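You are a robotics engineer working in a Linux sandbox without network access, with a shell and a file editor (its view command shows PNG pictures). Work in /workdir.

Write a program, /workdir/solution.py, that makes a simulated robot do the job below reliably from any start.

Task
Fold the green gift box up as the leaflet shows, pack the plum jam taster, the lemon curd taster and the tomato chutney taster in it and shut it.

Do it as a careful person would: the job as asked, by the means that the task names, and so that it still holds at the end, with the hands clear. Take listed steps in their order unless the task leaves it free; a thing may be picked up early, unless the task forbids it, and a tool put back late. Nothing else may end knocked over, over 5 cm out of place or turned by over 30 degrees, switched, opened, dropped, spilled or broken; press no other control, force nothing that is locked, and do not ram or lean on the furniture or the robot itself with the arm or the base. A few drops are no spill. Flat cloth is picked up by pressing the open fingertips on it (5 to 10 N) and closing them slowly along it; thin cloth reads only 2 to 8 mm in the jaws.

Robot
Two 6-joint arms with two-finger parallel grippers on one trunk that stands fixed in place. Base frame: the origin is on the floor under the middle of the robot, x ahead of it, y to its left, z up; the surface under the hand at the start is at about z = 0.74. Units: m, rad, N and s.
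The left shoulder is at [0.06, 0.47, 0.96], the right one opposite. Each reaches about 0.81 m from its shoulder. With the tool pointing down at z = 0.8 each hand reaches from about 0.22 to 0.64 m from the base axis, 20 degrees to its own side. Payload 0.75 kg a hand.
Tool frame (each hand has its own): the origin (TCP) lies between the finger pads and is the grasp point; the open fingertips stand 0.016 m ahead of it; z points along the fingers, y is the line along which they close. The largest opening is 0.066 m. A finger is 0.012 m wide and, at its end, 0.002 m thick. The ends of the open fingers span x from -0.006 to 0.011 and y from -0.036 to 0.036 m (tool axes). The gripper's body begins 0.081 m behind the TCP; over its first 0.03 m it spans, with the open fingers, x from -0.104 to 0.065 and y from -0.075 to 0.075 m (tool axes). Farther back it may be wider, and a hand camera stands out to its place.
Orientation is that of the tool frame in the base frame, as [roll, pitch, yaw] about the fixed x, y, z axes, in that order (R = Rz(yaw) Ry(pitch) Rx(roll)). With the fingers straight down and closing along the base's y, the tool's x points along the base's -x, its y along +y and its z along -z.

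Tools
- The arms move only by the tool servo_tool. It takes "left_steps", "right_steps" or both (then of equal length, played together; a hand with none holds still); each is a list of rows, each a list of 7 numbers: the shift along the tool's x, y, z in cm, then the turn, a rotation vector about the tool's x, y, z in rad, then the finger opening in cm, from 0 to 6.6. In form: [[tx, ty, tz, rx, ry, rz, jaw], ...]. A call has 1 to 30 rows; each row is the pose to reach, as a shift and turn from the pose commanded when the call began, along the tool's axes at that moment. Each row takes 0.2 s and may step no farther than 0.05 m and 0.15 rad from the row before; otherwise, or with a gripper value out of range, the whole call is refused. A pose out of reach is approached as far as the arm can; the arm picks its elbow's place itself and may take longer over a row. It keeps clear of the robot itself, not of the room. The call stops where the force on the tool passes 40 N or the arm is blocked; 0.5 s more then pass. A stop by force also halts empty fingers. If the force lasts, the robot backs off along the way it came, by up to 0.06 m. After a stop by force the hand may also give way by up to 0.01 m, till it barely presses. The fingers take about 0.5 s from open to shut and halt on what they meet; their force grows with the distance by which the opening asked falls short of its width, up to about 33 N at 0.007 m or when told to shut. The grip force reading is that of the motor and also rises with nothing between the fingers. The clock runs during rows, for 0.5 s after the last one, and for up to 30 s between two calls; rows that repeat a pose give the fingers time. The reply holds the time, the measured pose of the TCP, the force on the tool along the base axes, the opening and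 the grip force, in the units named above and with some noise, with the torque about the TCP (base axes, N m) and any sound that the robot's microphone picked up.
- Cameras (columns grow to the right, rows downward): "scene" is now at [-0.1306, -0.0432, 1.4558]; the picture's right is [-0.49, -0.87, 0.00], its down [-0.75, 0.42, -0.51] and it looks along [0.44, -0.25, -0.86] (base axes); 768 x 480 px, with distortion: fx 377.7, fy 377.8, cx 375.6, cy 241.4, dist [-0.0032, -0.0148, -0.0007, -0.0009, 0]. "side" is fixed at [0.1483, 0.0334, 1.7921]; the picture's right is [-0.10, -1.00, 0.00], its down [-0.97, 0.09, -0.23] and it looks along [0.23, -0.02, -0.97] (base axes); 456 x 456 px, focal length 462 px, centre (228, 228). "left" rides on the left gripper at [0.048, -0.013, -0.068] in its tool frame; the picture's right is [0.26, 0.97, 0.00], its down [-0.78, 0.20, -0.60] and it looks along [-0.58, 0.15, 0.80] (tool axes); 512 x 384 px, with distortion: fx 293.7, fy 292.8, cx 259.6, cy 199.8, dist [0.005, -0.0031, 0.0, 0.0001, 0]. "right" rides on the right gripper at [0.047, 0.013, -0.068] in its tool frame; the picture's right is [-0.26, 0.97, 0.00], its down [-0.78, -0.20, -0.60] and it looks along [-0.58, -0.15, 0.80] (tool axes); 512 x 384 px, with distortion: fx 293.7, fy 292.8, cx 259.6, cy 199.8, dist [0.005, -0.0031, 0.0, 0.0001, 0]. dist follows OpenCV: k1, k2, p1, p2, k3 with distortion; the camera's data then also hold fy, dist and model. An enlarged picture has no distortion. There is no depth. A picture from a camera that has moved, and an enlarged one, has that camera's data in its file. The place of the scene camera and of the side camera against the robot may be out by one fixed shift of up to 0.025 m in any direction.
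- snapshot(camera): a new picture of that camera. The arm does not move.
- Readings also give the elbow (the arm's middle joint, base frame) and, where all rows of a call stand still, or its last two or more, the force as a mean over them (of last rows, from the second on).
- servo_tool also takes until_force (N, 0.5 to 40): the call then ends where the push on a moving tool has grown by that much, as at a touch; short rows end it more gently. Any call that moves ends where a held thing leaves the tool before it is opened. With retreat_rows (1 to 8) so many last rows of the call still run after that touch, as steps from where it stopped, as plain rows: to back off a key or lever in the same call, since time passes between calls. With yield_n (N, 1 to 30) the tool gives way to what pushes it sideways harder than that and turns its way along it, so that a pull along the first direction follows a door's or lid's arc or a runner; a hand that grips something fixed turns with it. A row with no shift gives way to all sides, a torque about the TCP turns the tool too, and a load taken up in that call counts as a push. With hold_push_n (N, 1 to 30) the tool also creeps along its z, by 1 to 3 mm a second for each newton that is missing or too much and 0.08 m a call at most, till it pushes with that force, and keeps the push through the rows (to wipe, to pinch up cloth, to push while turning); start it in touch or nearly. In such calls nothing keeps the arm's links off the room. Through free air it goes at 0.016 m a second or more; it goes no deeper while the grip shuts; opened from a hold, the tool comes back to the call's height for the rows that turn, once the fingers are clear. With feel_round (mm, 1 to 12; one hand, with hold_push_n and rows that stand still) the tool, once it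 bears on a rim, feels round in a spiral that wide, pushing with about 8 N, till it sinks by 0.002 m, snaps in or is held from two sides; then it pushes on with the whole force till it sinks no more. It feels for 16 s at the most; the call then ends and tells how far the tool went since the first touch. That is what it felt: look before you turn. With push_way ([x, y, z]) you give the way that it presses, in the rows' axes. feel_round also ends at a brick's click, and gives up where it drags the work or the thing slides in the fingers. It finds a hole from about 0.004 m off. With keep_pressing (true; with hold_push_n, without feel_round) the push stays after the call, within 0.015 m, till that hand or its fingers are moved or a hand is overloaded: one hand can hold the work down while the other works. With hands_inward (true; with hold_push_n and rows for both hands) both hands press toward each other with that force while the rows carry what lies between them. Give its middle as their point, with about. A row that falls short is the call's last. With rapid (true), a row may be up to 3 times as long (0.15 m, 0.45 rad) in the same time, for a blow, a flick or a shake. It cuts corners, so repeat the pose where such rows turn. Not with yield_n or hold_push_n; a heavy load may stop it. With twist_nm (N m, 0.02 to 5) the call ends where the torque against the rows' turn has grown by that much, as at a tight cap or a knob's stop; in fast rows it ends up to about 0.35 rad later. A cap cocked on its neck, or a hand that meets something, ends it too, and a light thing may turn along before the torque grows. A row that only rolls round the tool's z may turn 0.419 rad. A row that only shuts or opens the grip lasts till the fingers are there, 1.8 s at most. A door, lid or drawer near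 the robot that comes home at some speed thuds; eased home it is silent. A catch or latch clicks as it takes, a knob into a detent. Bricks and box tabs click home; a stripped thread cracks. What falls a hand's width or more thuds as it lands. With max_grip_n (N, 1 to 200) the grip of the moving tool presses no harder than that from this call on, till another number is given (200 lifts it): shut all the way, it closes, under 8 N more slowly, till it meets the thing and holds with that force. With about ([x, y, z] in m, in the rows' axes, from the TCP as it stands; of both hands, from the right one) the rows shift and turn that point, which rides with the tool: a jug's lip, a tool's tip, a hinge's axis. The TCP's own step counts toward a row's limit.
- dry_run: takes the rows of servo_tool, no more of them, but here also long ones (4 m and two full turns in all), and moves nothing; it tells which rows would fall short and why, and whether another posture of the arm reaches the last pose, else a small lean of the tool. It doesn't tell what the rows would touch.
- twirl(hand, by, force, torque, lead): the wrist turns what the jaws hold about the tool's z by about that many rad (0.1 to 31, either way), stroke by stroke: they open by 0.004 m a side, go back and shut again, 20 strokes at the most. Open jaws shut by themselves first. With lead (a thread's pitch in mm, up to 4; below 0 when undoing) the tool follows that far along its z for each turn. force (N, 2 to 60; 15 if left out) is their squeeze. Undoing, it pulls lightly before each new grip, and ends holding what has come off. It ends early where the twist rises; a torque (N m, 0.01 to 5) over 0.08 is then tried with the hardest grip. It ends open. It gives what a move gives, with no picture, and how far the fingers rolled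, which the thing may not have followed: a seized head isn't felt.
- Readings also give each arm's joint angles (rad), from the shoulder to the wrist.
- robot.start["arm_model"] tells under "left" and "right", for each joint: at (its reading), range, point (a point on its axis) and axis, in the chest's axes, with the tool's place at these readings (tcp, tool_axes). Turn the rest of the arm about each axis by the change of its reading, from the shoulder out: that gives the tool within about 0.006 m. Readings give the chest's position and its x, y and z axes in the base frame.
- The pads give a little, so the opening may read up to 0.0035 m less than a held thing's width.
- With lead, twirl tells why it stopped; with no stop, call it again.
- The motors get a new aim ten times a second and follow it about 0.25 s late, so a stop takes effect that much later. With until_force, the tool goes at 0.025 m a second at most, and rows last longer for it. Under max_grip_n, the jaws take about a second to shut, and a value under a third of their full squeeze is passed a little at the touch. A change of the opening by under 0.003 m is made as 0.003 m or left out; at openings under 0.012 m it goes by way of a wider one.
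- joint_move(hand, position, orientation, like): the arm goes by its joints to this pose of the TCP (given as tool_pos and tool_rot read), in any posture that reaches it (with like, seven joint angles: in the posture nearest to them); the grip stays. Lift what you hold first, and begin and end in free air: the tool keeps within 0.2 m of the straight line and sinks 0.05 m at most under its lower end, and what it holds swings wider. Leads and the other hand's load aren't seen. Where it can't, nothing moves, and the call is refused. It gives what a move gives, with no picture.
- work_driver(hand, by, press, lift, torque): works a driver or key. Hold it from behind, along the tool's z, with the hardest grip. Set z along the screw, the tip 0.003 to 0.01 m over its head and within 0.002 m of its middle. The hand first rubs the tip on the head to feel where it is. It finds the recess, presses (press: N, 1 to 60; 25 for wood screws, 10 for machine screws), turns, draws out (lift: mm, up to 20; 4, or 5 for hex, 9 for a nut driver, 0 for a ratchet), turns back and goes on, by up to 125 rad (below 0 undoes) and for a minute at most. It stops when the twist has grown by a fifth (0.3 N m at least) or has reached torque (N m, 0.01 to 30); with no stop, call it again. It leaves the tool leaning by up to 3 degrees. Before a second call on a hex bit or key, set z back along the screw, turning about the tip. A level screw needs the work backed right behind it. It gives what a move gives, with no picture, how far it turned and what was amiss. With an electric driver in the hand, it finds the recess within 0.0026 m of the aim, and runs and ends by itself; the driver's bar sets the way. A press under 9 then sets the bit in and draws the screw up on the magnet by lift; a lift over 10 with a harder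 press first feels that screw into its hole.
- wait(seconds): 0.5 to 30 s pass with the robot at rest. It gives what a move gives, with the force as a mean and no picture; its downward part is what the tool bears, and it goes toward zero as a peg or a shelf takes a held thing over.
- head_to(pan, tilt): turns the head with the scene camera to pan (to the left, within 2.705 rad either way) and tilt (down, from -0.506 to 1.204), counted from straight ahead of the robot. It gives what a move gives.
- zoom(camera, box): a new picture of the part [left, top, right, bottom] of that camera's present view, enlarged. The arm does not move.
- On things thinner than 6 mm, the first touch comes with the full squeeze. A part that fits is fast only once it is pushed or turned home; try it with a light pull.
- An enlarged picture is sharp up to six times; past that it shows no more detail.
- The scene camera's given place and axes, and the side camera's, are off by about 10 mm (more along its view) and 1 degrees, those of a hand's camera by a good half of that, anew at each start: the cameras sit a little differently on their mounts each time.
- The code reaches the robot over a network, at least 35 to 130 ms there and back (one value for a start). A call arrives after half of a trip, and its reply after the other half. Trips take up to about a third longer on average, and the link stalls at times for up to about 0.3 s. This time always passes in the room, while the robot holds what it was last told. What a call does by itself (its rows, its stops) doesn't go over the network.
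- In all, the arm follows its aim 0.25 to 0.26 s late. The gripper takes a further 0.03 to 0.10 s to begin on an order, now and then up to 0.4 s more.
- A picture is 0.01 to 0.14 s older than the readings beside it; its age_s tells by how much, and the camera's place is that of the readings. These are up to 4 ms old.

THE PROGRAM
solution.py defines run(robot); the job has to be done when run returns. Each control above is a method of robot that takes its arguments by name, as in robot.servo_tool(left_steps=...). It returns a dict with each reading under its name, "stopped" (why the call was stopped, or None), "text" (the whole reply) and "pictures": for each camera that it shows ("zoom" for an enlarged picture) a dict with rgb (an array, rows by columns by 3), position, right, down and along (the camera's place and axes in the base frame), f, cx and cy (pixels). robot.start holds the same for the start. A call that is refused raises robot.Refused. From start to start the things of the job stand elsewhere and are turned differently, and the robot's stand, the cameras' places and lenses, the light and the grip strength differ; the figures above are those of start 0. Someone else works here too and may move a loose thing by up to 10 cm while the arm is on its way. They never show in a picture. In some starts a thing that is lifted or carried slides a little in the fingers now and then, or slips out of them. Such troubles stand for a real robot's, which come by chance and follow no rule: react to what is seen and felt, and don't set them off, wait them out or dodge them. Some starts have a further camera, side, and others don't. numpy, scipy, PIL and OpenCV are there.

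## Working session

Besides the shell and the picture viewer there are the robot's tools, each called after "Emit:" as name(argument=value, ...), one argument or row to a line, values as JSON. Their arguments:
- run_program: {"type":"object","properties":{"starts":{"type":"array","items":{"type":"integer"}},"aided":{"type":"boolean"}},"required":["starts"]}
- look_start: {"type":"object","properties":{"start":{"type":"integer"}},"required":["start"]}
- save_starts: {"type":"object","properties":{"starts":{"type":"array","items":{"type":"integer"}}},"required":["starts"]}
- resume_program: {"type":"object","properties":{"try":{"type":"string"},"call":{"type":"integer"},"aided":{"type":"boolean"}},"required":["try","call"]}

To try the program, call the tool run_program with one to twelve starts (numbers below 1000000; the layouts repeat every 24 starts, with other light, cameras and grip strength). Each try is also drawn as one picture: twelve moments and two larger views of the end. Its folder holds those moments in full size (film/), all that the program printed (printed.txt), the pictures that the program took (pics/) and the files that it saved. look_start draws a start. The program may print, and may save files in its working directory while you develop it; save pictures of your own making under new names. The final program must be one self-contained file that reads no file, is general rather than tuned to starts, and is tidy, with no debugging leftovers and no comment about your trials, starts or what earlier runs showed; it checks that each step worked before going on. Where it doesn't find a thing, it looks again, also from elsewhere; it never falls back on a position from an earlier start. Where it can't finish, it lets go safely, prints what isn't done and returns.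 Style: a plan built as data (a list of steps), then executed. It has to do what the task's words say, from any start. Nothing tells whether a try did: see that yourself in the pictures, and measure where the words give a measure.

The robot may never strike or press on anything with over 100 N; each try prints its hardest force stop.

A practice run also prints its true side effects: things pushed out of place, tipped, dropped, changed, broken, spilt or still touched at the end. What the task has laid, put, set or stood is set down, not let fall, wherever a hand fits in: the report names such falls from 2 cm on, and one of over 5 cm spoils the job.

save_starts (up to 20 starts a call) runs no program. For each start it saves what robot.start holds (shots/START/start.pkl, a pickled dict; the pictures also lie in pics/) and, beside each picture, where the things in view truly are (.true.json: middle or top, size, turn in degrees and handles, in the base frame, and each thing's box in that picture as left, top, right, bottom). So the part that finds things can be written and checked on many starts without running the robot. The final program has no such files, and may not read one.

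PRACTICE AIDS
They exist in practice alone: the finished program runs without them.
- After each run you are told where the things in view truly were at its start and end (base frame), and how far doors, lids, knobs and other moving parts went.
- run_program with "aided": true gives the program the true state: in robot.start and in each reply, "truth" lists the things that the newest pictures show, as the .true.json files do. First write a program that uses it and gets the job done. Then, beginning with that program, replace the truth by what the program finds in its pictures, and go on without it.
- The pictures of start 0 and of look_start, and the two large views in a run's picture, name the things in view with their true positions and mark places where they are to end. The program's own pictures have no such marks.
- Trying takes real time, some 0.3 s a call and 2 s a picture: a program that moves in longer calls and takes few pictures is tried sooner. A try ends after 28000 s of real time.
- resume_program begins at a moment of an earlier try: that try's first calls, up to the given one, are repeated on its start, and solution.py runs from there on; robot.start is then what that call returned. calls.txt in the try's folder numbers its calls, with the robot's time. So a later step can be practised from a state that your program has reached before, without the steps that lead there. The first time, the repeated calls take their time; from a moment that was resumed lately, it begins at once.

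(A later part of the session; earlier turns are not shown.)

```bash
cd /workdir; cat src/p8_steps.py src/p9_plan.py
```

```text
# ---------------------------------------------------------------- folding

def for_hand(hand, make, rows):
    """Aims made for the left side from rows of arguments, on this hand's side."""
    return [mirrored(make(*row), SIDE[hand]) for row in rows]


def hook(job, hand, edge, top, squeeze):
    """Lift a flat panel's rim by friction till it stays off the table, then get under it and raise it to top."""
    squeeze += (0, 2, -1, 3)[job.attempt % 4]
    level = 0.2 - 0.7 * min(job.attempt, 2)

    def seat(force):
        job.place(hand, [edge.at_rim(0, 5, 5)])
        job.play(hand, [edge.at_rim(0, 4, level)] + [edge.at_rim(0, 0, level, f, 1) for f in (1, force / 2, force)], 1.5)

    job.approach(hand, [edge.at_rim(0, 5, 120), edge.at_rim(0), edge.behind(top)])
    seat(squeeze)
    job.play(hand, [edge.at_rim(angle, squeeze=squeeze) for angle in (3, 19)], 0.9, ease=0.008)
    job.dwell(5)
    job.play(hand, [edge.at_rim(12, squeeze=squeeze / 2), edge.at_rim(8, 2), edge.at_rim(6, 6)], 2, ease=0.004)
    seat(4)
    job.play(hand, [edge.at_rim(4, 0, -1, 4), edge.behind(12, squeeze=4), edge.behind(20, squeeze=3)], 1.5, ease=0.008)
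    job.play(hand, [edge.behind(angle, squeeze=2) for angle in np.linspace(26, top, 5)], 5)


def lift_rim(job, hand, edge, top, seconds):
    """Bend a flat panel up a little, so that a finger can get under it."""
    hook(job, hand, edge, top, 5)
    job.dwell(seconds)
    off = edge.behind(top / 3, 14)
    job.play(hand, [edge.behind(top - 10), edge.behind(top / 2, 4), off, drawn_back(off, 0, 70)], 8)


def raise_back_wall(job):
    """Lift the back wall by its ear, take it in the jaws and bend it well past upright."""
    angle = job.box.angles["back"]
    over = [fork(a, 20, 17, lean, 0, (-ahead, 0, -down))
            for a, lean, ahead, down in ((85, 4, 4, 12), (97, 5, 3.5, 12), (108, 5, 2, 11), (120, 6, 0.5, 10),
                                         (131 + 4 * min(job.attempt, 2), 6, -1, 9))]
    up = [fork(76, 20, 17, 6, 8), fork(85, 20, 17, 4, 8)]
    if angle < 40:
        beside = fork(0, -66, 0, -33, 60)
        way_in = [drawn_back(beside, 0, 60), drawn_back(beside, 0, 12), drawn_back(beside, -2, 2)]
        under = [fork(0, -58, 0, -33, 60), fork(0, -7, 0, -33, 60)]
        up[:0] = [fork(*row) for row in ((10, -7, 4, -35, 20), (25, -7, 12, -31, 5), (45, -7, 17, -15, 5),
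                                         (60, -7, 17, 0, 5), (72, -7, 17, 8, 6))]
    else:
        beside = fork(angle - 8, -70, 17, 0, 40)
        way_in, under = [drawn_back(beside, 0, 90), beside], [fork(angle - 8, 20, 17, 0, 40)]
    job.approach("left", way_in + under + up + over)
    job.place("left", way_in[1:])
    job.play("left", under, 6)
    job.firm("left", up)
    job.play("left", [fork(85, 20, 17, 4, 0, (-4, 0, 0))] * 4 + over[:1])
    job.expect(job.box.changed(angles={"back": 85}))
    job.release()
    job.firm("left", over[1:], limit=5, ways=LEVEL)
    job.dwell()
    job.play("left", [fork(110, 20, 17, 5, 0, -8 * UP), fork(90, 20, 17, 4, 0, -4 * UP), fork(80, 20, 17, 3, 0)], 8)
    beside = fork(72, -70, 18, 0, 30)
    job.play("left", [fork(72, 20, 17, 0, 30)] * 2 + [beside, drawn_back(beside, 0, 90)], 12)


def raise_front_wall(job):
    edge, angle = Edge((-56.5, -30), -U, 64, -1), job.box.angles["front"]
    if angle < 25:
        hook(job, "left", edge, 75, 7)
    else:
        behind = edge.behind(angle, 10)
        job.approach("left", [drawn_back(behind, 0, 90), behind, edge.behind(149)])
        job.place("left", [drawn_back(behind, 0, 90), behind], 15)
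        job.play("left", [edge.behind(angle), edge.behind(max(angle, 75))], 5)
    job.firm("left", [edge.behind(a) for a in (95, 115, 135, 142, 149)], limit=10)
    job.dwell()
    off = edge.behind(76, 6)
    job.play("left", [edge.behind(a) for a in (125, 105, 85)] + [off, drawn_back(off, 0, 90)], 10)


def fold_over(job, hand, angle, above, first, bend, again, over, out):
    """Bend an ear or a wing square with the outer finger, then pinch it flat against its panel so that it stays."""
    job.approach(hand, [above] + first + bend + again + over + out)
    if angle < 50:
        job.place(hand, first[:1])
        job.play(hand, first[1:], 10)
        job.firm(hand, bend)
        job.dwell(2)
    job.place(hand, again, 15)
    job.firm(hand, over)
    job.dwell()
    job.play(hand, out, 12)


def fold_ear(job, hand, wall):
    stands, depth = (76, -16) if wall == "back" else (82, -19)

    def aims(*rows):
        return for_hand(hand, lambda more, *rest: at_ear(wall, stands + more, *rest), rows)

    first, out = aims((0, 70, 44, 22, True), (0, 46, 44, 22, True)), aims((8, depth, 44, 8), (4, 62, 44, 12))
    fold_over(job, hand, job.box.angles[f"{hand} {wall} ear"], drawn_back(first[0], 10, 110), first,
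              bend=aims((0, 44, 78, -12, True), (0, 38, 93, -27, True), (0, 24, 104, -38, True),
                        (0, 6, 108, -42, True), (0, -10, 106, -40, True)),
              again=aims((0, 60, 106, -40, True), (2, 58, 24, 20)),
              over=aims((2, 20, 24, 20), (3, 2, 28, 20), (5, depth, 26, 14), (8, depth, 12, 1.5)),
              out=out + [drawn_back(out[-1], 10, 110)])


def fold_wing(job, hand):
    def aims(*rows):
        return for_hand(hand, lambda *row: at_wing(job.box.angles, *row), rows)

    first = aims((75, 44, 22), (48, 44, 22))
    fold_over(job, hand, job.box.angles[f"{hand} wing"], drawn_back(first[0], 20), first,
              bend=aims((47, 79, -13), (41, 95, -29), (26, 107, -41), (6, 111, -45), (-12, 108, -42)),
              again=aims((65, 108, -42), (62, 24, 20)),
              over=aims((24, 24, 20), (2, 28, 20), (-24, 26, 14), (-24, 7.5, 1.5)),
              out=aims((-24, 50, 8), (62, 50, 12)))


def raise_side_wall(job, hand):
    """Lift a side wall from under its rim till it stays half way up."""
    def aims(*rows):
        return for_hand(hand, lambda *row: on_side_wall(*row[:4], 0, *row[4:]), rows)

    first = aims((0, 20, 14, 42, 0, 24), (0, 20, 14, 42, 0))
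    up = aims((15, 24, 16, 45, 0), (35, 28, 16, 45, 10), (55, 34, 16, 45, 35), (75, 45, 18, 45, 55), (80, 52, 18, 45, 58))
    back = aims((60, 36, 18, 45, 40), (45, 22, 18, 45, 30, 12))
    job.approach(hand, [drawn_back(first[0], 20, 70)] + first + up)
    job.place(hand, first[:1])
    job.play(hand, first[1:], 6)
    job.firm(hand, up)
    job.dwell()
    job.play(hand, back + [drawn_back(back[-1], 20, 60)], 10)


def roll_side_wall(job, hand):
    """Roll a side wall in over the ears and pinch it till its tabs click into the floor."""
    def aims(*rows):
        return for_hand(hand, lambda *row: on_side_wall(*row[:4], 33, *row[4:]), rows)

    side, angles, clicks = SIDE[hand], job.box.angles, job.rig.clicks
    outer, rolled = angles[f"{hand} outer"], angles[f"{hand} top"] + angles[f"{hand} inner"]
    first = aims((min(outer - 3, 80), min(rolled, 22), 18, 45, 30, 14))
    roll = aims(*[row for row in ((55, 34, 16, 45, 35), (75, 45, 18, 45, 55), (84, 62, 18, 45, 58)) if row[0] > outer],
                (88, 80, 20, 35), (90, 100, 20, 25), (90, 125, 16, 12), (90, 142, 10, 4), (90, 152, 9, 0))
    if hand not in job.locked:
        job.approach(hand, [drawn_back(first[0], 20, 60)] + first + roll)
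        job.place(hand, first)
        for aim in roll:
            job.firm(hand, [aim])
            if norm(job.rig.miss(hand)) > 14:
                raise Failed("the wall does not roll in")
        for width, jaw in ((28, 28), (22, 20), (16, 10), (11, 3)):
            job.play(hand, [at_side_wall(side, 13, jaw, middle=95 - width / 2)] * 3, 4)
        job.dwell(2)
        job.play(hand, [at_side_wall(side, 13, 28)] * 2)
    else:
        job.approach(hand, [at_side_wall(side, 150, 28), at_side_wall(side, 13, 28)])
        job.place(hand, [at_side_wall(side, 150, 28), at_side_wall(side, 80, 28)])
    for height in (36, 24, 46):
        job.place(hand, [at_side_wall(side, height, 28)], 12)
        job.play(hand, [at_side_wall(side, height, 0)] * 4 + [at_side_wall(side, height, 28)] * 3)
        if job.rig.clicks > clicks:
            job.locked.add(hand)
        if hand in job.locked:
            break
    job.place(hand, [at_side_wall(side, 80, 28), at_side_wall(side, 80, 4)], 15)
    job.play(hand, [at_side_wall(side, 72, 4, force) for force in (8, 16, 20)], 3)
    job.dwell(2)
    job.play(hand, [at_side_wall(side, 72, 4), at_side_wall(side, 85, 4), drawn_back(at_side_wall(side, 85, 4), 60)], 15)
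    if job.rig.clicks > clicks:
        job.locked.add(hand)
    if hand not in job.locked:
        raise Failed("the tabs did not click")


def fold_flap(job):
    """Take the flap in the jaws and bend it well past square."""
    start, peak = job.box.angles["flap"], 135 + 6 * min(job.attempt, 2)
    rest = 0.62 * peak - 6

    def at(angle, jaw):
        return at_flap(job.box.angles, angle, jaw)

    turn = [at(angle, 0) for angle in np.linspace(start, peak, 6)[1:]]
    job.approach("left", [drawn_back(at(start, 30), 50), at(start, 30)] + turn)
    job.place("left", [drawn_back(at(start, 30), 35)])
    job.play("left", [at(start, 30)], 12)
    job.play("left", [at(start, 0)] * 4)
    job.firm("left", turn, 9, 4)
    job.dwell()
    job.play("left", [at(peak - 25, 0), at(rest, 0)], 9)
    job.play("left", [at(rest, 24)] * 3 + [drawn_back(at(rest, 24), 60)], 15)


def shut_lid(job):
    """Bring the lid down by its corner, keeping the flap bent in so that it passes inside the front wall."""
    first = with_jaw(over_corner(0, 77, -24), 56)
    way = [over_corner(*row) for row in ((15, 84, -18), (30, 97, -3), (42, 109, 8), (52, 112, 15), (60, 112, 21),
                                         (66, 110, 24), (69, 104, 22, 0, 60), (80, 97, 12, 0, 66), (90, 90, 5, 0, 66),
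                                         (91, 90, 5, 5, 66))]
    job.approach("left", [drawn_back(first, 10, 50), first] + way)
    job.place("left", [drawn_back(first, 10, 15)])
    job.play("left", [first], 10)
    job.firm("left", way, 6, 4)
    job.dwell()
    job.play("left", [Aim(way[-1].pose), drawn_back(way[-1], 0, 10), drawn_back(way[-1], 0, 80)], 8)


# ---------------------------------------------------------------- packing

CARRY_HEIGHT = 82


def is_packed(job, name):
    return name in job.jars and np.all(np.abs(carry(inv(job.box.pose), job.jars[name])[:2]) < (42, 75))


def grasp_azimuth(job, name, tilt, put):
    """The side from which the right hand can take a jar with most room and then go on to put."""
    arm, foot = job.rig.arms["right"], job.jars[name]
    others = [JAR_POINTS + other for key, other in job.jars.items() if key != name]
    things = cKDTree(np.vstack([job.box.points(), *others]))
    radial, best = np.degrees(np.arctan2(*(foot - arm.points[0])[1::-1])), (-np.inf, None)
    for turn in sorted(range(-180, 90, 10), key=lambda turn: abs(turn + 30)):
        grasp = at_jar(foot, tilt, radial + turn, 58)
        above = drawn_back(grasp, 0, CARRY_HEIGHT)
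        room = min(*room_for([grasp], things), 9)
        if room > best[0] + 0.5 and arm.posture([above.pose, grasp.pose, above.pose, put.pose]) is not None:
            best = room, radial + turn
    if best[0] < -4:
        raise Failed(f"the right hand can't get at the {name}")
    return best[1]


def pack_jar(job, name, place, tilt):
    """Stand a jar at a place on the box's floor; tilt keeps the hand clear of the lid."""
    rig, arm = job.rig, job.rig.arms["right"]
    job.find_jars()
    if name not in job.jars:
        raise Failed(f"the {name} is not in sight")

    def put(jaw, up):
        return job.placed(drawn_back(at_jar(np.array([*place, CARD]), tilt, 0, jaw), 0, up))

    def take(jaw, up):
        return drawn_back(at_jar(job.jars[name], tilt, azimuth, jaw), 0, up)

    azimuth = grasp_azimuth(job, name, tilt, put(30, CARRY_HEIGHT))
    rig.travel("right", [aim.pose for aim in (take(58, 90), take(58, 0), take(58, 90), put(30, CARRY_HEIGHT), put(30, 0))])
    for height in (70, 35):
        rig.move({"right": [take(58, height)] * 2}, free=True)
        rig.settle(["right"])
        foot = find_jar(rig.look("right"), name, job.jars[name][:2] - 45, job.jars[name][:2] + 45, JAR_FOOT)
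        if foot is None or (height < 50 and norm(foot - job.jars[name]) > 10):
            raise Failed(f"the {name} is not under the hand")
        job.jars[name] = foot
    rig.move({"right": [take(58, 22), take(58, 0)]}, 12, free=True)
    rig.settle(["right"])
    rig.move({"right": [take(30, 0)] * 4})
    if abs(arm.width - JAR_WIDTH + 2) > 3:
        raise Failed(f"the {name} is not in the jaws")
    rig.move({"right": [take(30, 20), take(30, CARRY_HEIGHT)]}, 15, holding=True)
    rig.move({"right": [put(30, CARRY_HEIGHT)]}, 25, holding=True)
    for height, pace in ((50, 15), (7, 10)):
        rig.move({"right": [put(30, height)]}, pace, free=True, holding=True)
        rig.settle(["right"])
    rig.move({"right": [put(30, -1.5)]}, 3, holding=True)
    rig.move({"right": [put(50, -1)] * 3})
    rig.move({"right": [put(50, 20), drawn_back(put(50, 20), 30, 60)]}, 12)
    job.clear_view()
    job.find_jars([name])
    if not is_packed(job, name):
        raise Failed(f"the {name} does not stand in the box")


# ---------------------------------------------------------------- the plan

class Step:
    """An action, where the box stands and how it is held for it, and what it must give:
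    for some creases the lowest, the usual and the highest angle."""

    def __init__(self, text, action, arguments=(), station=None, hold=None, gives=None):
        self.text, self.action, self.arguments = text, action, arguments
        self.station, self.hold, self.gives = station, hold, gives or {}

    def perform(self, job):
        if self.station:
            job.survey(self.gives)
            self.station.bring(job)
            job.take_hold(self.hold)
        self.action(job, *self.arguments)
        if self.gives:
            job.expect(job.box.changed(angles={name: usual for name, (_, usual, _) in self.gives.items()}))
            job.clear_view()
            job.survey(self.gives)
            for name, (low, _, high) in self.gives.items():
                if not low <= job.box.angles[name] <= high:
                    raise Failed(f"the {name} crease stands at {job.box.angles[name]:.0f} degrees")


def ear_step(hand, wall, station, hold):
    return Step(f"fold the {hand} {wall} ear in", fold_ear, (hand, wall), station, hold, {f"{hand} {wall} ear": (74, 88, 112)})


def side_wall_steps(hand, station, hold, rolling_station, rolling_hold):
    outer, top, inner = (f"{hand} {part}" for part in ("outer", "top", "inner"))
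    return [
        Step(f"lift the rim of the {hand} side wall", lift_rim, (hand, side_edge(SIDE[hand]), 62, 3), station, hold,
             {inner: (5, 13, 60), top: (-9, 13, 60)}),
        Step(f"raise the {hand} side wall", raise_side_wall, (hand,), station, hold, {outer: (30, 48, 90)}),
        Step(f"roll the {hand} side wall in", roll_side_wall, (hand,), rolling_station, rolling_hold,
             {outer: (83, 90, 97), top: (-9, 90, 126), inner: (-9, 90, 126)}),
    ]


def make_plan():
    for_back = Station(340, 225, 0, play=(-80, 0))
    for_front = Station(375, 225, 0)
    for_right_ears = Station(345, 225, -13, play=(0, 48), aims=[
        side_edge(RIGHT).behind(66), *for_hand("right", on_side_wall, [(0, 20, 14, 42, 0, 0, gap) for gap in (0, 24)]),
        *for_hand("right", at_ear, [("back", 76, 70, 44, 22, True), ("back", 76, 60, 106, -40, True)])])
    for_sides = Station(335, 120, 0)
    for_jars = Station(345, 105, 40)
    for_lid = Station(340, 100, 0)
    back_pin = Pin("right", (12, -50), 42, 52, 60)
    front_pin = Pin("right", (28, -70), 48, 84, 16, shove=-3)
    left_pin = Pin("left", (-5, 30), 25, 90, 40)
    inner_pin = Pin("right", (-10, -25), 18, 70, 6, roll=165, height=190)
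    right_grip = FrontHold("right")
    return [
        Step("find the blank", find_box),
        Step("calibrate the arms on the blank", calibrate_on_blank),
        Step("slide the blank into place and calibrate there", calibrate_on_blank, (), for_back),
        Step("lift the left back ear", lift_rim, ("left", Edge((85, 90), V, 51.5, 1), 46, 1), for_back, back_pin,
             {"left back ear": (9, 19, 50)}),
        Step("raise the back wall", raise_back_wall, (), for_back, back_pin, {"back": (64, 73, 100)}),
        Step("raise the front wall", raise_front_wall, (), for_front, front_pin, {"front": (74, 87, 105)}),
        ear_step("left", "front", for_front, front_pin),
        ear_step("left", "back", for_front, front_pin),
        ear_step("right", "front", for_right_ears, left_pin),
        ear_step("right", "back", for_right_ears, left_pin),
        *side_wall_steps("right", for_right_ears, left_pin, for_sides, LidHold()),
        *side_wall_steps("left", for_sides, inner_pin, for_sides, inner_pin),
        Step("pack the plum jam", pack_jar, ("plum jam", (24, 0), 27), for_jars),
        Step("pack the lemon curd", pack_jar, ("lemon curd", (-15, 31), 17), for_jars),
        Step("pack the tomato chutney", pack_jar, ("tomato chutney", (-15, -31), 17), for_jars),
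        Step("fold the flap", fold_flap, (), for_lid, right_grip, {"flap": (68, 78, 112)}),
        Step("fold the left wing", fold_wing, ("left",), for_lid, right_grip, {"left wing": (86, 98, 125)}),
        Step("fold the right wing", fold_wing, ("right",), for_lid, FrontHold("left"), {"right wing": (86, 98, 125)}),
        Step("shut the lid", shut_lid, (), for_lid, TopHold(), {"lid": (84, 90, 97)}),
        Step("take the hands away", Job.release),
    ]


def execute(job, plan, attempts=4):
    """Do the steps in turn, each till it has worked; gives those that are left undone."""
    for index, step in enumerate(plan):
        for job.attempt in range(attempts):
            try:
                step.perform(job)
                break
            except (Failed, job.rig.robot.Refused) as trouble:
                print(f"Could not {step.text}: {trouble}.")
                job.back_off()
        else:
            return plan[index:]
    return []


def run(robot):
    undone = execute(Job(robot), make_plan())
    print("Not done: " + "; ".join(step.text for step in undone) if undone else "The box is packed and shut.")
```

```bash
cd /workdir; cat src/p3_box.py src/p5_find.py
```

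```text
# ---------------------------------------------------------------- the box

CARD = 3.0
JAR_WIDTH, JAR_HEIGHT = 43.0, 38.0
LEFT, RIGHT = 1, -1


class Panel:
    """A piece of the blank, in the flat blank's frame: u toward the lid, v to the left, z up."""

    def __init__(self, parent, point, axis, outline):
        self.parent, self.axis = parent, np.array(axis, float)
        self.point = np.array([*point, CARD / 2])
        outline = np.array(outline, float)
        after = np.roll(outline, -1, 0)
        area = np.sum(outline[:, 0] * after[:, 1] - outline[:, 1] * after[:, 0])
        self.outline = outline if area > 0 else outline[::-1]


def both_sides(half):
    return half + [(u, -v) for u, v in half[::-1]]


def make_panels():
    panels = {
        "floor": Panel(None, (0, 0), (0, 0, 0), both_sides([(-56.5, 93.2), (56.5, 93.2)])),
        "front": Panel("floor", (-56.5, 0), (0, 1, 0), both_sides(
            [(-110.7, 2.5), (-113.5, 7.2), (-120.5, 10), (-120.5, 90), (-56.5, 90)])),
        "back": Panel("floor", (56.5, 0), (0, -1, 0), both_sides([(56.5, 90), (121.6, 90)])),
        "lid": Panel("back", (121.6, 0), (0, -1, 0), both_sides([(121.6, 82.2), (230.7, 82.2)])),
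        "flap": Panel("lid", (230.7, 0), (0, -1, 0), both_sides(
            [(230.7, 77), (267.7, 77), (276, 75.3), (283.3, 70.6), (288, 63.4), (289.7, 55)])),
    }
    for side, name in ((LEFT, "left "), (RIGHT, "right ")):
        def add(key, parent, v, outline):
            panels[name + key] = Panel(parent, (0, side * v), (side, 0, 0), [(a, side * b) for a, b in outline])

        add("front ear", "front", 90, [(-118.5, 90), (-116.5, 117), (-102, 141.5), (-63.5, 141.5), (-60, 138), (-60, 90)])
        add("back ear", "back", 90, [(119.5, 90), (117.5, 117), (103, 141.5), (63.5, 141.5), (60, 138), (60, 90)])
        add("outer", "floor", 93.2, [(-57.5, 93.2), (-57.5, 158.3), (57.5, 158.3), (57.5, 93.2)])
        add("top", name + "outer", 158.3, [(-53.5, 158.3), (-53.5, 165.1), (53.5, 165.1), (53.5, 158.3)])
        add("inner", name + "top", 165.1, [(-53.5, 165.1), (-51.3, 226.7), (51.3, 226.7), (53.5, 165.1)])
        add("wing", "lid", 82.2, [(124, 82.2), (125, 90), (129, 100), (136, 110), (146, 120), (159, 130),
                                  (170, 137.5), (204.5, 137.5), (224.5, 82.2)])
    return panels


PANELS = make_panels()


def frame(name, angles):
    """Where a panel has gone from its place in the flat blank, with the creases at these angles."""
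    panel = PANELS[name]
    if panel.parent is None:
        return np.eye(4)
    return frame(panel.parent, angles) @ hinged(panel.point, panel.axis, angles.get(name, 0.0))


def within(outline, points):
    """Which points lie in a polygon."""
    a, b = outline, np.roll(outline, -1, 0)
    u, v = points[:, :1], points[:, 1:2]
    crossed = ((a[:, 1] > v) != (b[:, 1] > v)) & (
        u < a[:, 0] + (v - a[:, 1]) * (b[:, 0] - a[:, 0]) / (b[:, 1] - a[:, 1] + 1e-12))
    return crossed.sum(1) % 2 == 1


def rim_points(panel, step=4.0):
    """Points round a panel with the rim's direction and outward normal."""
    points, along = [], []
    for a, b in zip(panel.outline, np.roll(panel.outline, -1, 0)):
        count = int(round(norm(b - a) / step))
        for t in (np.arange(count) + 0.5) / max(count, 1):
            points.append([*(a + t * (b - a)), CARD])
            along.append([*unit(b - a), 0])
    along = np.array(along)
    return np.array(points), along, np.cross(along, (0, 0, 1))


def blank_rim():
    """The part of the flat blank's rim that has bare table beside it."""
    points, along, outward = (np.vstack(part) for part in zip(*map(rim_points, PANELS.values())))
    covered = np.any([within(panel.outline, points + d * outward) for panel in PANELS.values() for d in (1, 4, 8)], 0)
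    tabs = (np.abs(points[:, 1]) > 226) & (np.abs(np.abs(points[:, 0]) - 29) < 14)
    keep = ~covered & ~tabs
    return points[keep], along[keep], outward[keep]


BLANK_RIM = blank_rim()


def face_points(panel, step):
    """A grid of points in a panel's middle plane."""
    low, high = panel.outline.min(0), panel.outline.max(0)
    axes = [np.linspace(a + 1, b - 1, 2 + int((b - a) / step)) for a, b in zip(low, high)]
    grid = np.stack(np.meshgrid(*axes, CARD / 2), -1).reshape(-1, 3)
    return grid[within(panel.outline, grid)]


def fit_blank(view, T, reaches=(40, 30, 20, 12, 8, 5, 3, 3)):
    """Refine T, the flat blank's pose in the camera's axes; also gives the rim points that were found."""
    points, along, outward = BLANK_RIM
    depth = norm(T[:3, 3])
    x, prior = np.zeros(6), np.array([15, 15, 15, 0.04, 0.04, 0.04])
    for reach in reaches:
        M = twist(x) @ T
        in_camera = carry(M, points)
        at, normal = view.normals(in_camera, along @ M[:3, :3].T, outward @ M[:3, :3].T)
        found, score = find_edges(view.green, at, normal, reach, card_to_wood)
        good = (score > 1) & (in_camera[:, 2] > 0.1 * depth)
        seen = points[good], found[good], normal[good]

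        def residual(x):
            return np.sum((view.pixels(carry(twist(x) @ T, seen[0])) - seen[1]) * seen[2], 1)

        x, _ = solve_robust(residual, x, prior, max(0.7, reach / 3))
    close = np.abs(residual(x)) < 1.2
    return twist(x) @ T, tuple(part[close] for part in seen)


def calibrate(arms, views, blanks):
    """Fit the arms' joint errors, the scene camera's error and the blank's places to pictures of the flat blank."""
    spread = np.r_[[0.015] * 6, 1e-6, 0.0007, 0.002, 0.006, 0.006, 0.01]
    prior = np.r_[spread, spread, [15] * 3, [0.02] * 3, np.tile([50, 50, 1.0, 0.1], len(blanks))]

    def unpack(x):
        places = [B @ twist([*e[:3], 0, 0, e[3]]) for B, e in zip(blanks, x[30:].reshape(-1, 4))]
        return dict(zip(HANDS, x[:24].reshape(2, 2, 6))), twist(x[24:30]), places

    def residual(x):
        errors, scene_error, places = unpack(x)
        parts = []
        for place, view in ((place, view) for place, own in zip(places, views) for view in own):
            if view.hand:
                arm, (offset, droop) = arms[view.hand], errors[view.hand]
                camera = arm.chain(view.q + offset + droop * view.load)[0] @ arm.mount
            else:
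                camera = view.given @ scene_error
            points, found, normal = view.rim
            parts.append(np.sum((view.pixels(carry(inv(camera) @ place, points)) - found) * normal, 1) / 6)
        return np.concatenate(parts)

    x = np.zeros(len(prior))
    for scale in (10, 3, 1, 0.5):
        x, _ = solve_robust(residual, x, prior, scale)
    if 6 * np.median(np.abs(residual(x))) > 1.2:
        raise Failed("the pictures of the blank disagree")
    errors, scene_error, places = unpack(x)
    for hand, (offset, droop) in errors.items():
        arms[hand].offset, arms[hand].droop = offset, droop
    return scene_error, places[-1]


# ---------------------------------------------------------------- finding things

class Chart:
    """The level z as a view shows it, seen from straight above."""

    def __init__(self, view, z, low, high, step):
        self.low, self.step = np.array(low, float), step
        x, y = np.meshgrid(np.arange(low[0], high[0], step), np.arange(low[1], high[1], step))
        self.points = np.stack([x, y, np.full_like(x, z)], -1)
        self.pixels = view.project(self.points).astype(np.float32)

    def sample(self, image):
        return cv2.remap(image.astype(np.float32), self.pixels[..., 0], self.pixels[..., 1], cv2.INTER_LINEAR)


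def find_blank(view):
    """Rough pose of the flat blank, or None."""
    chart = Chart(view, TABLE + CARD, (-200, -650), (1000, 850), 5.0)
    lit = view.bright > 50
    evidence = chart.sample(1.0 * (lit & (view.green > 0.03)) - (lit & (view.green < -0.045)))
    half, best = 64, (0, None)
    for yaw in np.arange(-180, 180, 3.0):
        shape = np.zeros((2 * half + 1, 2 * half + 1), np.uint8)
        for panel in PANELS.values():
            corners = panel.outline @ flat_pose(0, 0, yaw)[:2, :2].T / chart.step + half
            cv2.fillPoly(shape, [np.int32(16 * corners)], 1, shift=4)
        pattern = 2.0 * shape - cv2.dilate(shape, np.ones((9, 9), np.uint8))
        _, score, _, corner = cv2.minMaxLoc(cv2.matchTemplate(evidence, pattern.astype(np.float32), cv2.TM_CCORR))
        if score / shape.sum() > best[0]:
            best = score / shape.sum(), flat_pose(*(chart.low + chart.step * (np.array(corner) + half)), yaw)
    return best[1] if best[0] > 0.5 else None


def find_clutter(view):
    """Points of the table that the leaflet or the tray covers: both are paler than the wood."""
    chart = Chart(view, TABLE, (230, -450), (800, 600), 4.0)
    warmth = chart.sample((view.smooth[..., 0] - view.smooth[..., 2]) / (view.smooth.sum(-1) + 40))
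    bright, green = chart.sample(view.bright), chart.sample(view.green)
    wood = (green < -0.06) & (bright > 60)
    pale = (warmth < 0.55 * np.median(warmth[wood])) & (green < 0.02) & (bright > 0.75 * np.median(bright[wood]))
    card = cv2.dilate(np.uint8(green > 0.04), np.ones((3, 3), np.uint8))
    pale = cv2.morphologyEx(np.uint8(pale & (card == 0)), cv2.MORPH_OPEN, np.ones((2, 2), np.uint8))
    points = chart.points[pale > 0]
    return points[(points[:, 0] > 500) | (points[:, 1] < 60)]


def cut_edges(panel):
    """The points of a panel's rim that lie on a cut and not on a crease, with their directions."""
    points, along, outward = rim_points(panel)
    cut = ~np.any([within(other.outline, points + 0.4 * outward) for other in PANELS.values()], 0)
    return points[cut] - (0, 0, CARD / 2), along[cut], outward[cut]


CUTS = {name: cut_edges(panel) for name, panel in PANELS.items()}


class Box:
    """The box's pose on the table and the angles of its creases."""

    def __init__(self, pose, angles=None):
        self.pose, self.angles = pose, dict.fromkeys(PANELS, 0.0) | (angles or {})

    def changed(self, shift=(0, 0, 0), angles=None):
        """A copy, shifted by (u, v, degrees) and with some creases at other angles."""
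        return Box(self.pose @ twist([*shift[:2], 0, 0, 0, np.radians(shift[2])]), self.angles | (angles or {}))

    def frames(self):
        frames = {None: self.pose}
        for name, panel in PANELS.items():
            frames[name] = frames[panel.parent] @ hinged(panel.point, panel.axis, self.angles[name])
        return [frames[name] for name in PANELS]

    def points(self):
        return np.vstack([carry(F, face_points(panel, 10)) for F, panel in zip(self.frames(), PANELS.values())])

    def cuts(self):
        """Middle, direction, outward normal and thickness direction of each piece of cut edge."""
        parts = [(carry(F, points), along @ F[:3, :3].T, outward @ F[:3, :3].T, np.tile(F[:3, 2], (len(points), 1)))
                 for F, (points, along, outward) in zip(self.frames(), CUTS.values())]
        return [np.vstack(part) for part in zip(*parts)]

    def hides(self, eye, points):
        """Which points lie behind a panel, seen from eye."""
        hidden = np.zeros(len(points), bool)
        for F, panel in zip(self.frames(), PANELS.values()):
            E, P = (carry(inv(F), p) - (0, 0, CARD / 2) for p in (eye, points))
            behind = np.flatnonzero(P[:, 2] * np.sign(E[2]) < -0.5)
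            hidden[behind] |= within(panel.outline, E + (P[behind] - E) * E[2] / (E[2] - P[behind, 2:]))
        return hidden

    def drawn(self, view):
        """1 where the view should show green card, 0 on cut edges and elsewhere."""
        image = np.zeros(view.green.shape, np.uint8)
        for F, panel in zip(self.frames(), PANELS.values()):
            for z in (0, CARD):
                corners = view.project(carry(F, np.insert(panel.outline, 2, z, 1)))
                cv2.fillPoly(image, [np.int32(16 * corners)], 1, shift=4)
        middle, along, outward, across = self.cuts()
        eye = view.pose[:3, 3]
        shown = np.sum(outward * (eye - middle), 1) > 0.2 * norm(eye - middle, axis=1)
        shown[shown] = ~self.hides(eye, middle[shown])
        corners = [(middle + a * along + b * across)[shown] for a, b in ((-2, -1.2), (2, -1.2), (2, 1.2), (-2, 1.2))]
        for quad in np.int32(16 * view.project(np.stack(corners, 1))):
            cv2.fillConvexPoly(image, quad, 0, shift=4)
        return image


class Sighting:
    """A view of the box; balls (centres, radii) cover what stands in front of it."""

    def __init__(self, view, balls=((), ())):
        self.view = view
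        clear = np.ones(view.green.shape, np.uint8)
        for centre, radius in zip(*balls):
            centre = carry(inv(view.pose), centre)
            cv2.circle(clear, np.int32(view.pixels(centre)), int(radius * view.focal[0] / max(centre[2], 1)), 0, -1)
        green, brown = view.green > 0.04, view.green < -0.045
        self.evidence = (green.astype(np.float32) - (brown | (clear & ~green & (view.bright > 110)).astype(bool)))
        self.evidence *= view.bright > 12

    def score(self, box):
        return cv2.sumElems(self.evidence * box.drawn(self.view))[0]

    def slide(self, box, steps):
        """Shift and turn the box while that makes it cover more green."""
        best = self.score(box)
        for step in steps:
            for _ in range(12):
                tried = [box.changed(step * way * (1, 1, 0.4)) for way in np.vstack([np.eye(3), -np.eye(3)])]
                scores = [self.score(other) for other in tried]
                if max(scores) <= best:
                    break
                best, box = max(scores), tried[np.argmax(scores)]
        return box

    def search(self, box):
        """The best of the places round about."""
        shifts = itertools.product(range(-120, 121, 40), range(-120, 121, 40), (0, -25, 25))
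        return max((box.changed(shift) for shift in shifts), key=self.score)

    def scan(self, box, name):
        """Try one crease at all angles; without evidence it keeps the one it has."""
        angles = np.arange(-9.0, 126, 3)
        scores = [self.score(box.changed(angles={name: angle})) - 1.5 * abs(angle - box.angles[name]) for angle in angles]
        return box.changed(angles={name: angles[np.argmax(scores)]})

    def refine(self, box):
        """Fit pose and angles to the edges of the green faces; also gives the number of edge points that fit."""
        view, camera = self.view, inv(self.view.pose)
        prior, x = np.r_[10, 10, 4, np.full(len(PANELS), 2.0)], np.zeros(3 + len(PANELS))

        def model(x):
            return box.changed(x[:3], {name: box.angles[name] + change for name, change in zip(PANELS, x[3:])})

        for reach in (6, 4, 3):
            middle, along, outward, across = model(x).cuts()
            lift = CARD / 2 * np.sign(np.sum(across * (view.pose[:3, 3] - middle), 1))[:, None]
            at, normal = view.normals(carry(camera, middle + lift * across), *(d @ camera[:3, :3].T for d in (along, outward)))
            image = model(x).drawn(view)
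            inside, outside = (map_coordinates(image, (at + d * normal).T[::-1], order=0) for d in (-2.5, 2))
            found, score = find_edges(view.green, at, normal, reach, card_to_wood)
            good = (inside > outside) & (score > 1) & ~model(x).hides(view.pose[:3, 3], middle)

            def residual(x):
                middle, _, _, across = model(x).cuts()
                return np.sum((view.project(middle + lift * across) - found) * normal, 1)[good] / 3

            x, _ = solve_robust(residual, x, prior, reach / 9, 2)
        return model(x), np.sum(np.abs(residual(x)) < 0.5)

    def fit(self, box, doubtful):
        for steps in ((32, 16, 8, 4, 2), (2, 1)):
            box = self.slide(box, steps)
            for name in doubtful:
                box = self.scan(box, name)
        return self.refine(box)


# The label on each jar's lid: its warmth and redness, and the weights of brightness, warmth and redness
# by which it stands out from the gold round it
LABELS = {"plum jam": ((0.23, 0.24), (0, 0, 2.8)),
          "lemon curd": ((0.38, -0.27), (2.0, 0, -2.2)),
          "tomato chutney": ((0.54, 0.23), (0, 0.8, 2.3))}
SHADES = np.float32([(1 / 3, 1 / 3, 1 / 3), (0.5, 0, -0.5), (0.5, -1, 0.5)])


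def find_jar(view, name, low, high, foot):
    """Where between low and high the jar stands on the level foot, or None."""
    chart = Chart(view, foot + JAR_HEIGHT, low, high, 1.0)
    shades = np.log(chart.sample(view.smooth) + 15) @ SHADES.T
    hue, weights = map(np.float32, LABELS[name])
    y, x = np.mgrid[-20:21, -20:21]
    radius, sector = np.hypot(x, y), np.floor(np.arctan2(y, x) * 3 / np.pi) % 6
    label, gold = (8 < radius) & (radius < 13.2), (14.8 < radius) & (radius < 19)

    def mean(image, part):
        return cv2.filter2D(image, -1, np.float32(part / part.sum()))

    likeness = shades @ weights
    steps = np.array([mean(likeness, label & (sector == i)) - mean(likeness, gold & (sector == i)) for i in range(6)])
    score = steps.mean(0) - steps.std(0) - norm((mean(shades[..., 1:], label) - hue) / (0.27, 0.4), axis=-1) ** 2
    if score.max() < 0.1:
        return None
    near = norm(chart.points - chart.points.reshape(-1, 3)[score.argmax()], axis=-1) < 5
    peak = np.maximum(steps.mean(0)[near] - 0.85 * steps.mean(0)[near].max(), 0)
    return peak @ chart.points[near] / peak.sum() - (0, 0, JAR_HEIGHT)
```

```bash
cd /workdir; cat dev/b.sh dev/dbg2.py dev/off2.py dev/sv.py; cat src/p2_vision.py; ls runs | tail -12
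```

```text
#!/bin/bash
# b.sh 'args of start'  -> dev build ; b.sh final -> clean build
cd /workdir
if [ "$1" = final ]; then cat src/p[1-9]*.py > solution.py
else cat src/p[1-9]*.py dev/dbg2.py > solution.py; [ -n "$2" ] && cat dev/$2 >> solution.py; printf '\ndef run(robot):\n    start(robot,%s)\n' "$1" >> solution.py; fi
python3 -c "import solution" && wc -l solution.py


# ======================= dev layer
import pickle, sys, time, traceback
np.set_printoptions(linewidth=200, suppress=True, precision=1)
def short(n): return ''.join(w[0] for w in n.split()[3:])
NAMES={'fw':'front','bw':'back','l':'lid','tf':'flap'}
for _s in('left','right'): NAMES.update({_s[0]+'fe':_s+' front ear',_s[0]+'be':_s+' back ear',_s[0]+'ow':_s+' outer',_s[0]+'wt':_s+' top',_s[0]+'iw':_s+' inner',_s[0]+'lw':_s+' wing'})
ABBR={v:k for k,v in NAMES.items()}
import builtins
QUIET=[False]
def print(*a,**k):
    if QUIET[0]:
        with open('log.txt','a') as f: builtins.print(*a,file=f,**k)
    else: builtins.print(*a,**k)
class Counted:
    def __init__(s,robot,n=0): s.__dict__.update(robot=robot,n=n,truth={},t=0,fresh=set())
    def __getattr__(s,k):
        v=getattr(s.robot,k)
        if k in('start','Refused'): return v
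        def f(**kw):
            s.n+=1
            r=v(**kw); s.t=r.get('time',s.t)
            s.truth.update({t['name']:t for t in r.get('truth',[])}); s.fresh={t['name'] for t in r.get('truth',[])}
            if r.get('stopped'): print('  STOP',s.n,r['stopped'][:90])
            m=[l for l in r.get('text','').split('\n') if l.startswith('heard')]
            if m: print('  HEARD',s.n,m[0][7:60])
            return r
        return f
def true_box(c):
    b=c.truth.get('green gift box')
    return None if b is None else flat_pose(b['centre'][0]*1000,b['centre'][1]*1000,b['yaw']+90)
def true_angles(c): return {NAMES[short(n)]:t['now'] for n,t in c.truth.items() if 'now' in t and n in c.fresh and short(n) in NAMES}
def true_jars(c): return {n[:-7]:np.array(t['centre'])*1000 for n,t in c.truth.items() if n.endswith(' taster') and 'goal' not in n}
class _P(pickle.Pickler):
    def persistent_id(s,o):
        if isinstance(o,Counted): return ('robot',)
        if isinstance(o,type) and globals().get(o.__name__) is o: return ('cls',o.__name__)
        if id(o) in _SHARED: return ('shared',_SHARED[id(o)])
        return None
_SHARED={}
def share(plan):
    for i,st in enumerate(plan):
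        for a in('station','hold'):
            if getattr(st,a) is not None: _SHARED.setdefault(id(getattr(st,a)),(st.text,a))
def save(job,text):
    c=job.rig.robot; keep=job.blank_views
    if len(job.blanks)>1: job.blank_views=[]
    with open(f'ck{c.n}.pkl','wb') as f: _P(f).dump((job,text))
    job.blank_views=keep
def load(path,n,robot,plan):
    c=Counted(robot,n)
    class U_(pickle.Unpickler):
        def persistent_load(s,p):
            if p[0]=='shared': return getattr([st for st in plan if st.text==p[1][0]][0],p[1][1])
            return c if p[0]=='robot' else globals()[p[1]]
    job,text=U_(open(f'/workdir/runs/{path}/ck{n}.pkl','rb')).load()
    if robot is not None and 'left_tool_pos' in robot.start: job.rig.note(robot.start)
    return job,text
_fit=Sighting.fit
def _fit2(self,box,doubtful):
    out=_fit(self,box,doubtful); _fit2.last=(self,box,list(doubtful),out); return out
Sighting.fit=_fit2
_survey=Job.survey
def _survey2(job,doubtful=()):
    c=job.rig.robot; n0=c.n
    try: _survey(job,doubtful)
    finally:
        sg,guess,dbt,(box,sup)=_fit2.last; T=true_box(c); ta=true_angles(c); v=sg.view
        if T is not None:
            e=(inv(T)@box.pose)[:2,3]; ey=(yaw_of(box.pose)-yaw_of(T)+180)%360-180
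            bad={k:a for k,a in ta.items() if k in doubtful or abs(a-box.angles[k])>6}
            line=f"  s{c.n} {np.round(box.pose[:2,3]).astype(int)} {yaw_of(box.pose):.0f} err{np.round(e).astype(int)}{ey:.0f} n{sup} "+' '.join(f'{ABBR[k]}={box.angles[k]:.0f}/{a:.0f}' for k,a in bad.items())+(f" tilt{c.truth['green gift box']['tilt']}" if c.truth['green gift box']['tilt']>1 else '')
            if c.n-n0>1 or bad or norm(e)>3 or abs(ey)>1.5: print(line)
        with open(f'sv{c.n}.pkl','wb') as f: pickle.dump(dict(rgb=v.rgb,pose=v.pose,focal=v.focal,centre=v.centre,guess=(guess.pose,guess.angles),fit=(box.pose,box.angles),doubtful=dbt,T=T,true=ta,balls=job.rig.balls(),support=sup),f)
Job.survey=_survey2
_perform=Step.perform
STOP_AT=None
class Halt(BaseException): pass
def _perform2(step,job):
    c=job.rig.robot
    if job.attempt==0: save(job,step.text)
    if step.text==STOP_AT: raise Halt()
    print(f'#{c.n} t{c.t:.0f} {step.text}'+(f' (try {job.attempt+1})' if job.attempt else ''))
    try: _perform(step,job)
    except (Failed,c.Refused) as e:
        print('  FAILED',c.n,[f'{t.name}:{t.lineno}' for t in traceback.extract_tb(e.__traceback__)][2:])
        raise
    if step.action is pack_jar or step.action is calibrate_on_blank:
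        tj=true_jars(c); print('  jars',{k[0]:(np.round(v[:2]).astype(int).tolist(),np.round(v[:2]-tj[k][:2]).astype(int).tolist() if k in tj else None) for k,v in job.jars.items()})
Step.perform=_perform2
_cal=calibrate
def calibrate(arms,views,blanks):
    se,B=_cal(arms,views,blanks); T=true_box(_C[0])
    print('  cal',[len(v.rim[0]) for v in views[-1]],*(() if T is None else ((inv(T)@B)[:3,3],round(yaw_of(B)-yaw_of(T),1))))
    return se,B
_choose=Station.choose
def _choose2(st,job):
    T=_choose(st,job); d=T[:2,3]-(st.x,st.y)
    if norm(d)>1 and job.station is not st: print('  station shift',d)
    return T
Station.choose=_choose2
_C=[None]
def start(robot,resume=None,stop=None,attempts=4):
    global STOP_AT
    QUIET[0]=True; STOP_AT=stop; plan=make_plan(); share(plan)
    if resume:
        t0=float(re.search(r'time: ([\d.]+)',robot.start['text'])[1]) if 'time' not in robot.start else robot.start['time']
        when=lambda r: [float(l.split()[1]) for l in open(f'/workdir/runs/{r[0]}/calls.txt') if l.split()[0]==str(r[1])][0]
        pick=min(resume,key=lambda r: abs(when(r)-t0)); STOP_AT=pick[2] if len(pick)>2 else stop
        job,text=load(*pick[:2],robot,plan); plan=plan[[s.text for s in plan].index(text):]
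    else: job=Job(Counted(robot))
    _C[0]=job.rig.robot; _J[0]=job
    try: undone=execute(job,plan,attempts)
    except Halt: print('halted',job.rig.robot.n); return job
    QUIET[0]=False; print('UNDONE' if undone else 'DONE',job.rig.robot.n,job.rig.robot.t,undone[0].text if undone else '')
    return job
_note=Rig.note; _last={}
def _note2(rig,reply):
    _note(rig,reply); c=rig.robot
    if not isinstance(c,Counted) or not QUIET[0] or _J[0] is None or _J[0].box is None: return reply
    fr=[f for f in traceback.extract_stack()[:-1] if f.name not in('send','move','follow','play','place','firm','settle','swing','go_round','travel','approach','park','dwell','clear_view','fold_over')][-1]
    B=_J[0].box.pose; R=B[:3,:3].T; T=true_box(c); I=lambda v: ','.join(f'{x:.0f}' for x in v)
    out=f'{c.n} {fr.name}:{fr.lineno}'
    for h,a in rig.arms.items():
        if np.abs(a.q-PARKED).max()<0.1: continue
        p=tip_of(inv(B)@a.goal); key=(h,'g')
        if key in _last and norm(_last[key]-tip_of(a.goal))<0.01 and _J[0].hold is not None and _J[0].hold.hand==h: out+=f' {h[0].upper()}|F{norm(a.force):.0f} m{I(R@rig.miss(h))}'
        else: out+=f' {h[0].upper()}[{I(p)}] m{",".join(f"{x:.1f}" for x in R@rig.miss(h))} p{I(R@a.push)} F{I(R@a.force)} w{a.width:.0f}'
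        _last[key]=tip_of(a.goal)
    if T is not None:
        b=c.truth['green gift box']; out+=f" box{I(carry(inv(B),np.array(b['centre'])*1000))},{(yaw_of(T)-yaw_of(B)+180)%360-180:.0f}"+(f" t{b['tilt']}" if b['tilt'] else '')
    for k,v in true_angles(c).items():
        if abs(v-_last.get(k,0))>1.5: out+=f' {ABBR[k]}={v:.0f}'; _last[k]=v
    with open('trace.txt','a') as f: f.write(out+'\n')
    return reply
Rig.note=_note2
_J=[None]
import pickle,json,sys,os,glob
exec(''.join(open(f).read() for f in sorted(glob.glob('/workdir/src/p[1-9]*.py'))))
np.set_printoptions(linewidth=200, suppress=True, precision=1)
S=lambda k: pickle.load(open(f'/workdir/shots/{k}/start.pkl','rb'))
def TR(k):
    o={}
    for c in('scene','side','left','right'):
        try:
            for t in json.load(open(f'/workdir/shots/{k}/pics/000_{c}.true.json'))['things']: o[t['name']]=t
        except FileNotFoundError: pass
    return o
exec(open('/workdir/dev/off2.py').read())
def loadsv(f):
    d=pickle.load(open(f,'rb'))
    v=View(dict(rgb=d['rgb'],right=(1,0,0),down=(0,1,0),along=(0,0,1),position=(0,0,0),f=1,cx=0,cy=0)); v.pose=d['pose']; v.focal=d['focal']; v.centre=d['centre']; d['view']=v
    return d
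def overlay(d,box,w=500):
    v=d['view']; im=np.ascontiguousarray(v.rgb.copy())
    for F,p in zip(box.frames(),PANELS.values()):
        cv2.polylines(im,[np.int32(16*v.project(carry(F,np.insert(p.outline,2,CARD/2,1))))],True,(255,255,0),1,cv2.LINE_AA,4)
    return cv2.resize(im,(w,w*im.shape[0]//im.shape[1]),interpolation=cv2.INTER_AREA)
def show(files,cols=3,w=500,draw=True):
    from PIL import Image
    T=[]
    for f in files:
        d=loadsv(f); im=overlay(d,Box(*d['fit']),w) if draw else cv2.resize(d['rgb'],(w,w*d['rgb'].shape[0]//d['rgb'].shape[1]),interpolation=cv2.INTER_AREA)
        cv2.putText(im,f.split('runs/')[-1][:-4],(3,14),0,0.45,(255,255,255)); T.append(im[:w*5//8-1])
    while len(T)%cols: T.append(0*T[0])
    Image.fromarray(np.vstack([np.hstack(T[i:i+cols]) for i in range(0,len(T),cols)])).save('/tmp/m.png')
if __name__=='__main__' and sys.argv[0].endswith('sv.py'):
    o=sys.argv[1].split(','); show([f'/workdir/runs/{a.split(":")[0]}/sv{n}.pkl' for a in sys.argv[2:] for n in a.split(':')[1].split(',')],int(o[0]),int(o[1]),len(o)<3)


# ---------------------------------------------------------------- pictures

class View:
    """A picture with its camera; given is the camera's pose as the robot tells it."""

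    def __init__(self, picture):
        self.rgb, self.hand = picture["rgb"], None
        axes = np.c_[picture["right"], picture["down"], picture["along"]]
        self.given = pose(spin(rotvec(axes)), 1000 * np.array(picture["position"]))
        self.pose = self.given
        self.focal = np.array([picture["f"], picture.get("fy", picture["f"])])
        self.centre = np.array([picture["cx"], picture["cy"]])
        self.dist = picture.get("dist")
        self.smooth = smooth = cv2.GaussianBlur(self.rgb.astype(np.float32), (0, 0), 0.8)
        self.green = (smooth[..., 1] - smooth[..., 0]) / (smooth.sum(-1) + 40)
        self.bright = smooth.max(-1)

    def pixels(self, points):
        """Where points, given in the camera's axes, show."""
        xy = points[..., :2] / np.maximum(points[..., 2:], 1.0)
        if self.dist is not None:
            k1, k2, p1, p2, _ = self.dist
            x, y = xy[..., 0], xy[..., 1]
            r2 = np.minimum(x * x + y * y, 2)
            gain = 1 + k1 * r2 + k2 * r2 * r2
            xy = np.stack([x * gain + 2 * p1 * x * y + p2 * (r2 + 2 * x * x),
                           y * gain + p1 * (r2 + 2 * y * y) + 2 * p2 * x * y], -1)
        return self.centre + self.focal * xy

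    def project(self, points):
        return self.pixels(carry(inv(self.pose), points))

    def on_level(self, pixels, z):
        """The points at height z that show at these pixels."""
        xy = (np.asarray(pixels, float) - self.centre) / self.focal
        for _ in range(3):
            xy = xy + (pixels - self.pixels(np.insert(xy, 2, 1, -1))) / self.focal
        rays = np.insert(xy, 2, 1, -1) @ self.pose[:3, :3].T
        return self.pose[:3, 3] + rays * (z - self.pose[2, 3]) / rays[..., 2:]

    def normals(self, points, along, outward):
        """Pixels of edge points (camera axes) and the edges' outward normals in the picture."""
        at = self.pixels(points)
        tangent = self.pixels(points + 0.1 * along) - at
        normal = np.c_[tangent[:, 1], -tangent[:, 0]] / (norm(tangent, axis=1)[:, None] + 1e-9)
        side = np.sum(normal * (self.pixels(points + 0.1 * outward) - at), 1)
        return at, normal * np.where(side < 0, -1, 1)[:, None]


def find_edges(channel, at, normal, reach, rate):
    """Search along each normal for the step that rate() likes best; gives its pixel and its score."""
    steps = np.arange(-reach - 3, reach + 3.1, 0.5)
    line = at[:, None] + steps[None, :, None] * normal[:, None]
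    profile = map_coordinates(channel, [line[..., 1], line[..., 0]], order=1, cval=np.nan)
    inside, outside = profile[:, :-12], profile[:, 12:]
    score = np.nan_to_num(rate(inside, outside, profile[:, 8:-4] - profile[:, 4:-8]))
    score = score * np.exp(-0.5 * (steps[6:-6] / reach) ** 2)
    rows, best = np.arange(len(at)), score.argmax(1)
    window = profile[rows[:, None], best[:, None] + np.arange(13)]
    share = (window - window[:, -1:]) / (window[:, :1] - window[:, -1:] + 1e-9)
    shift = np.nan_to_num(steps[best] - 0.25 + 0.5 * np.clip(share, 0, 1).sum(1))
    return at + shift[:, None] * normal, score[rows, best]


def card_to_wood(inside, outside, step):
    return -step / 0.02 * ((inside > 0.03) & (outside < -0.045))


def finger_to_light(inside, outside, step):
    return step / (inside + outside + 10) / 0.08 * ((inside < 60) & (outside > 1.5 * inside + 15))


def finger_edges(width):
    """Points on the fingertips' outline as a hand's camera sees it, with directions along and outward."""
    points, along, outward = [], [], []
    for side in (1, -1):
        outer = np.array([8.15, side * (width / 2 + 2.15), 16])
        inner = np.array([8.15, side * width / 2, 16])
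        back = np.array([-1.6, side * width / 2, 16])
        for a, b, out, n in ((outer, outer + 34 * np.array([0.21, side * 0.42, -1]), (1, 0, 0.3), 14),
                             (inner, back, (0, -side, 0.3), 8),
                             (back, back + 34 * np.array([-0.35, side * 0.09, -1]), (-1, -side, 0), 14)):
            for t in np.linspace(0.12, 0.88, n):
                points.append(a + t * (b - a))
                along.append(unit(b - a))
                outward.append(out)
    return np.array(points), np.array(along), np.array(outward, float)


def fit_mount(views):
    """The true pose of a hand's camera in its tool frame, from the outline of its own fingers."""
    nominal = inv(inv(views[0].read_pose) @ views[0].given)
    models = [finger_edges(view.width) for view in views]
    prior, x = np.array([3.5, 3.5, 7, 0.007, 0.007, 0.007]), np.zeros(6)
    for reach in (45, 30, 20, 10, 6, 4, 3):
        M, seen = twist(x) @ nominal, []
        for view, (points, along, outward) in zip(views, models):
            at, normal = view.normals(carry(M, points), along @ M[:3, :3].T, outward @ M[:3, :3].T)
            found, score = find_edges(view.bright, at, normal, reach, finger_to_light)
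            seen.append((view, points[score > 1], found[score > 1], normal[score > 1]))

        def residual(x):
            M = twist(x) @ nominal
            return np.concatenate([np.sum((v.pixels(carry(M, p)) - f) * n, 1) for v, p, f, n in seen])

        x, _ = solve_robust(residual, x, prior, max(0.7, reach / 4), 2)
    if np.sum(np.abs(residual(x)) < 0.7) < 30 * len(views):
        raise Failed("the fingers do not show clearly in the hand's camera")
    return inv(twist(x) @ nominal)
081_start0
082_start0
083_start0
084_start0
085_start0
086_start15
086_start19
087_start15
087_start19
088_start15
089_start19
090_start19
```

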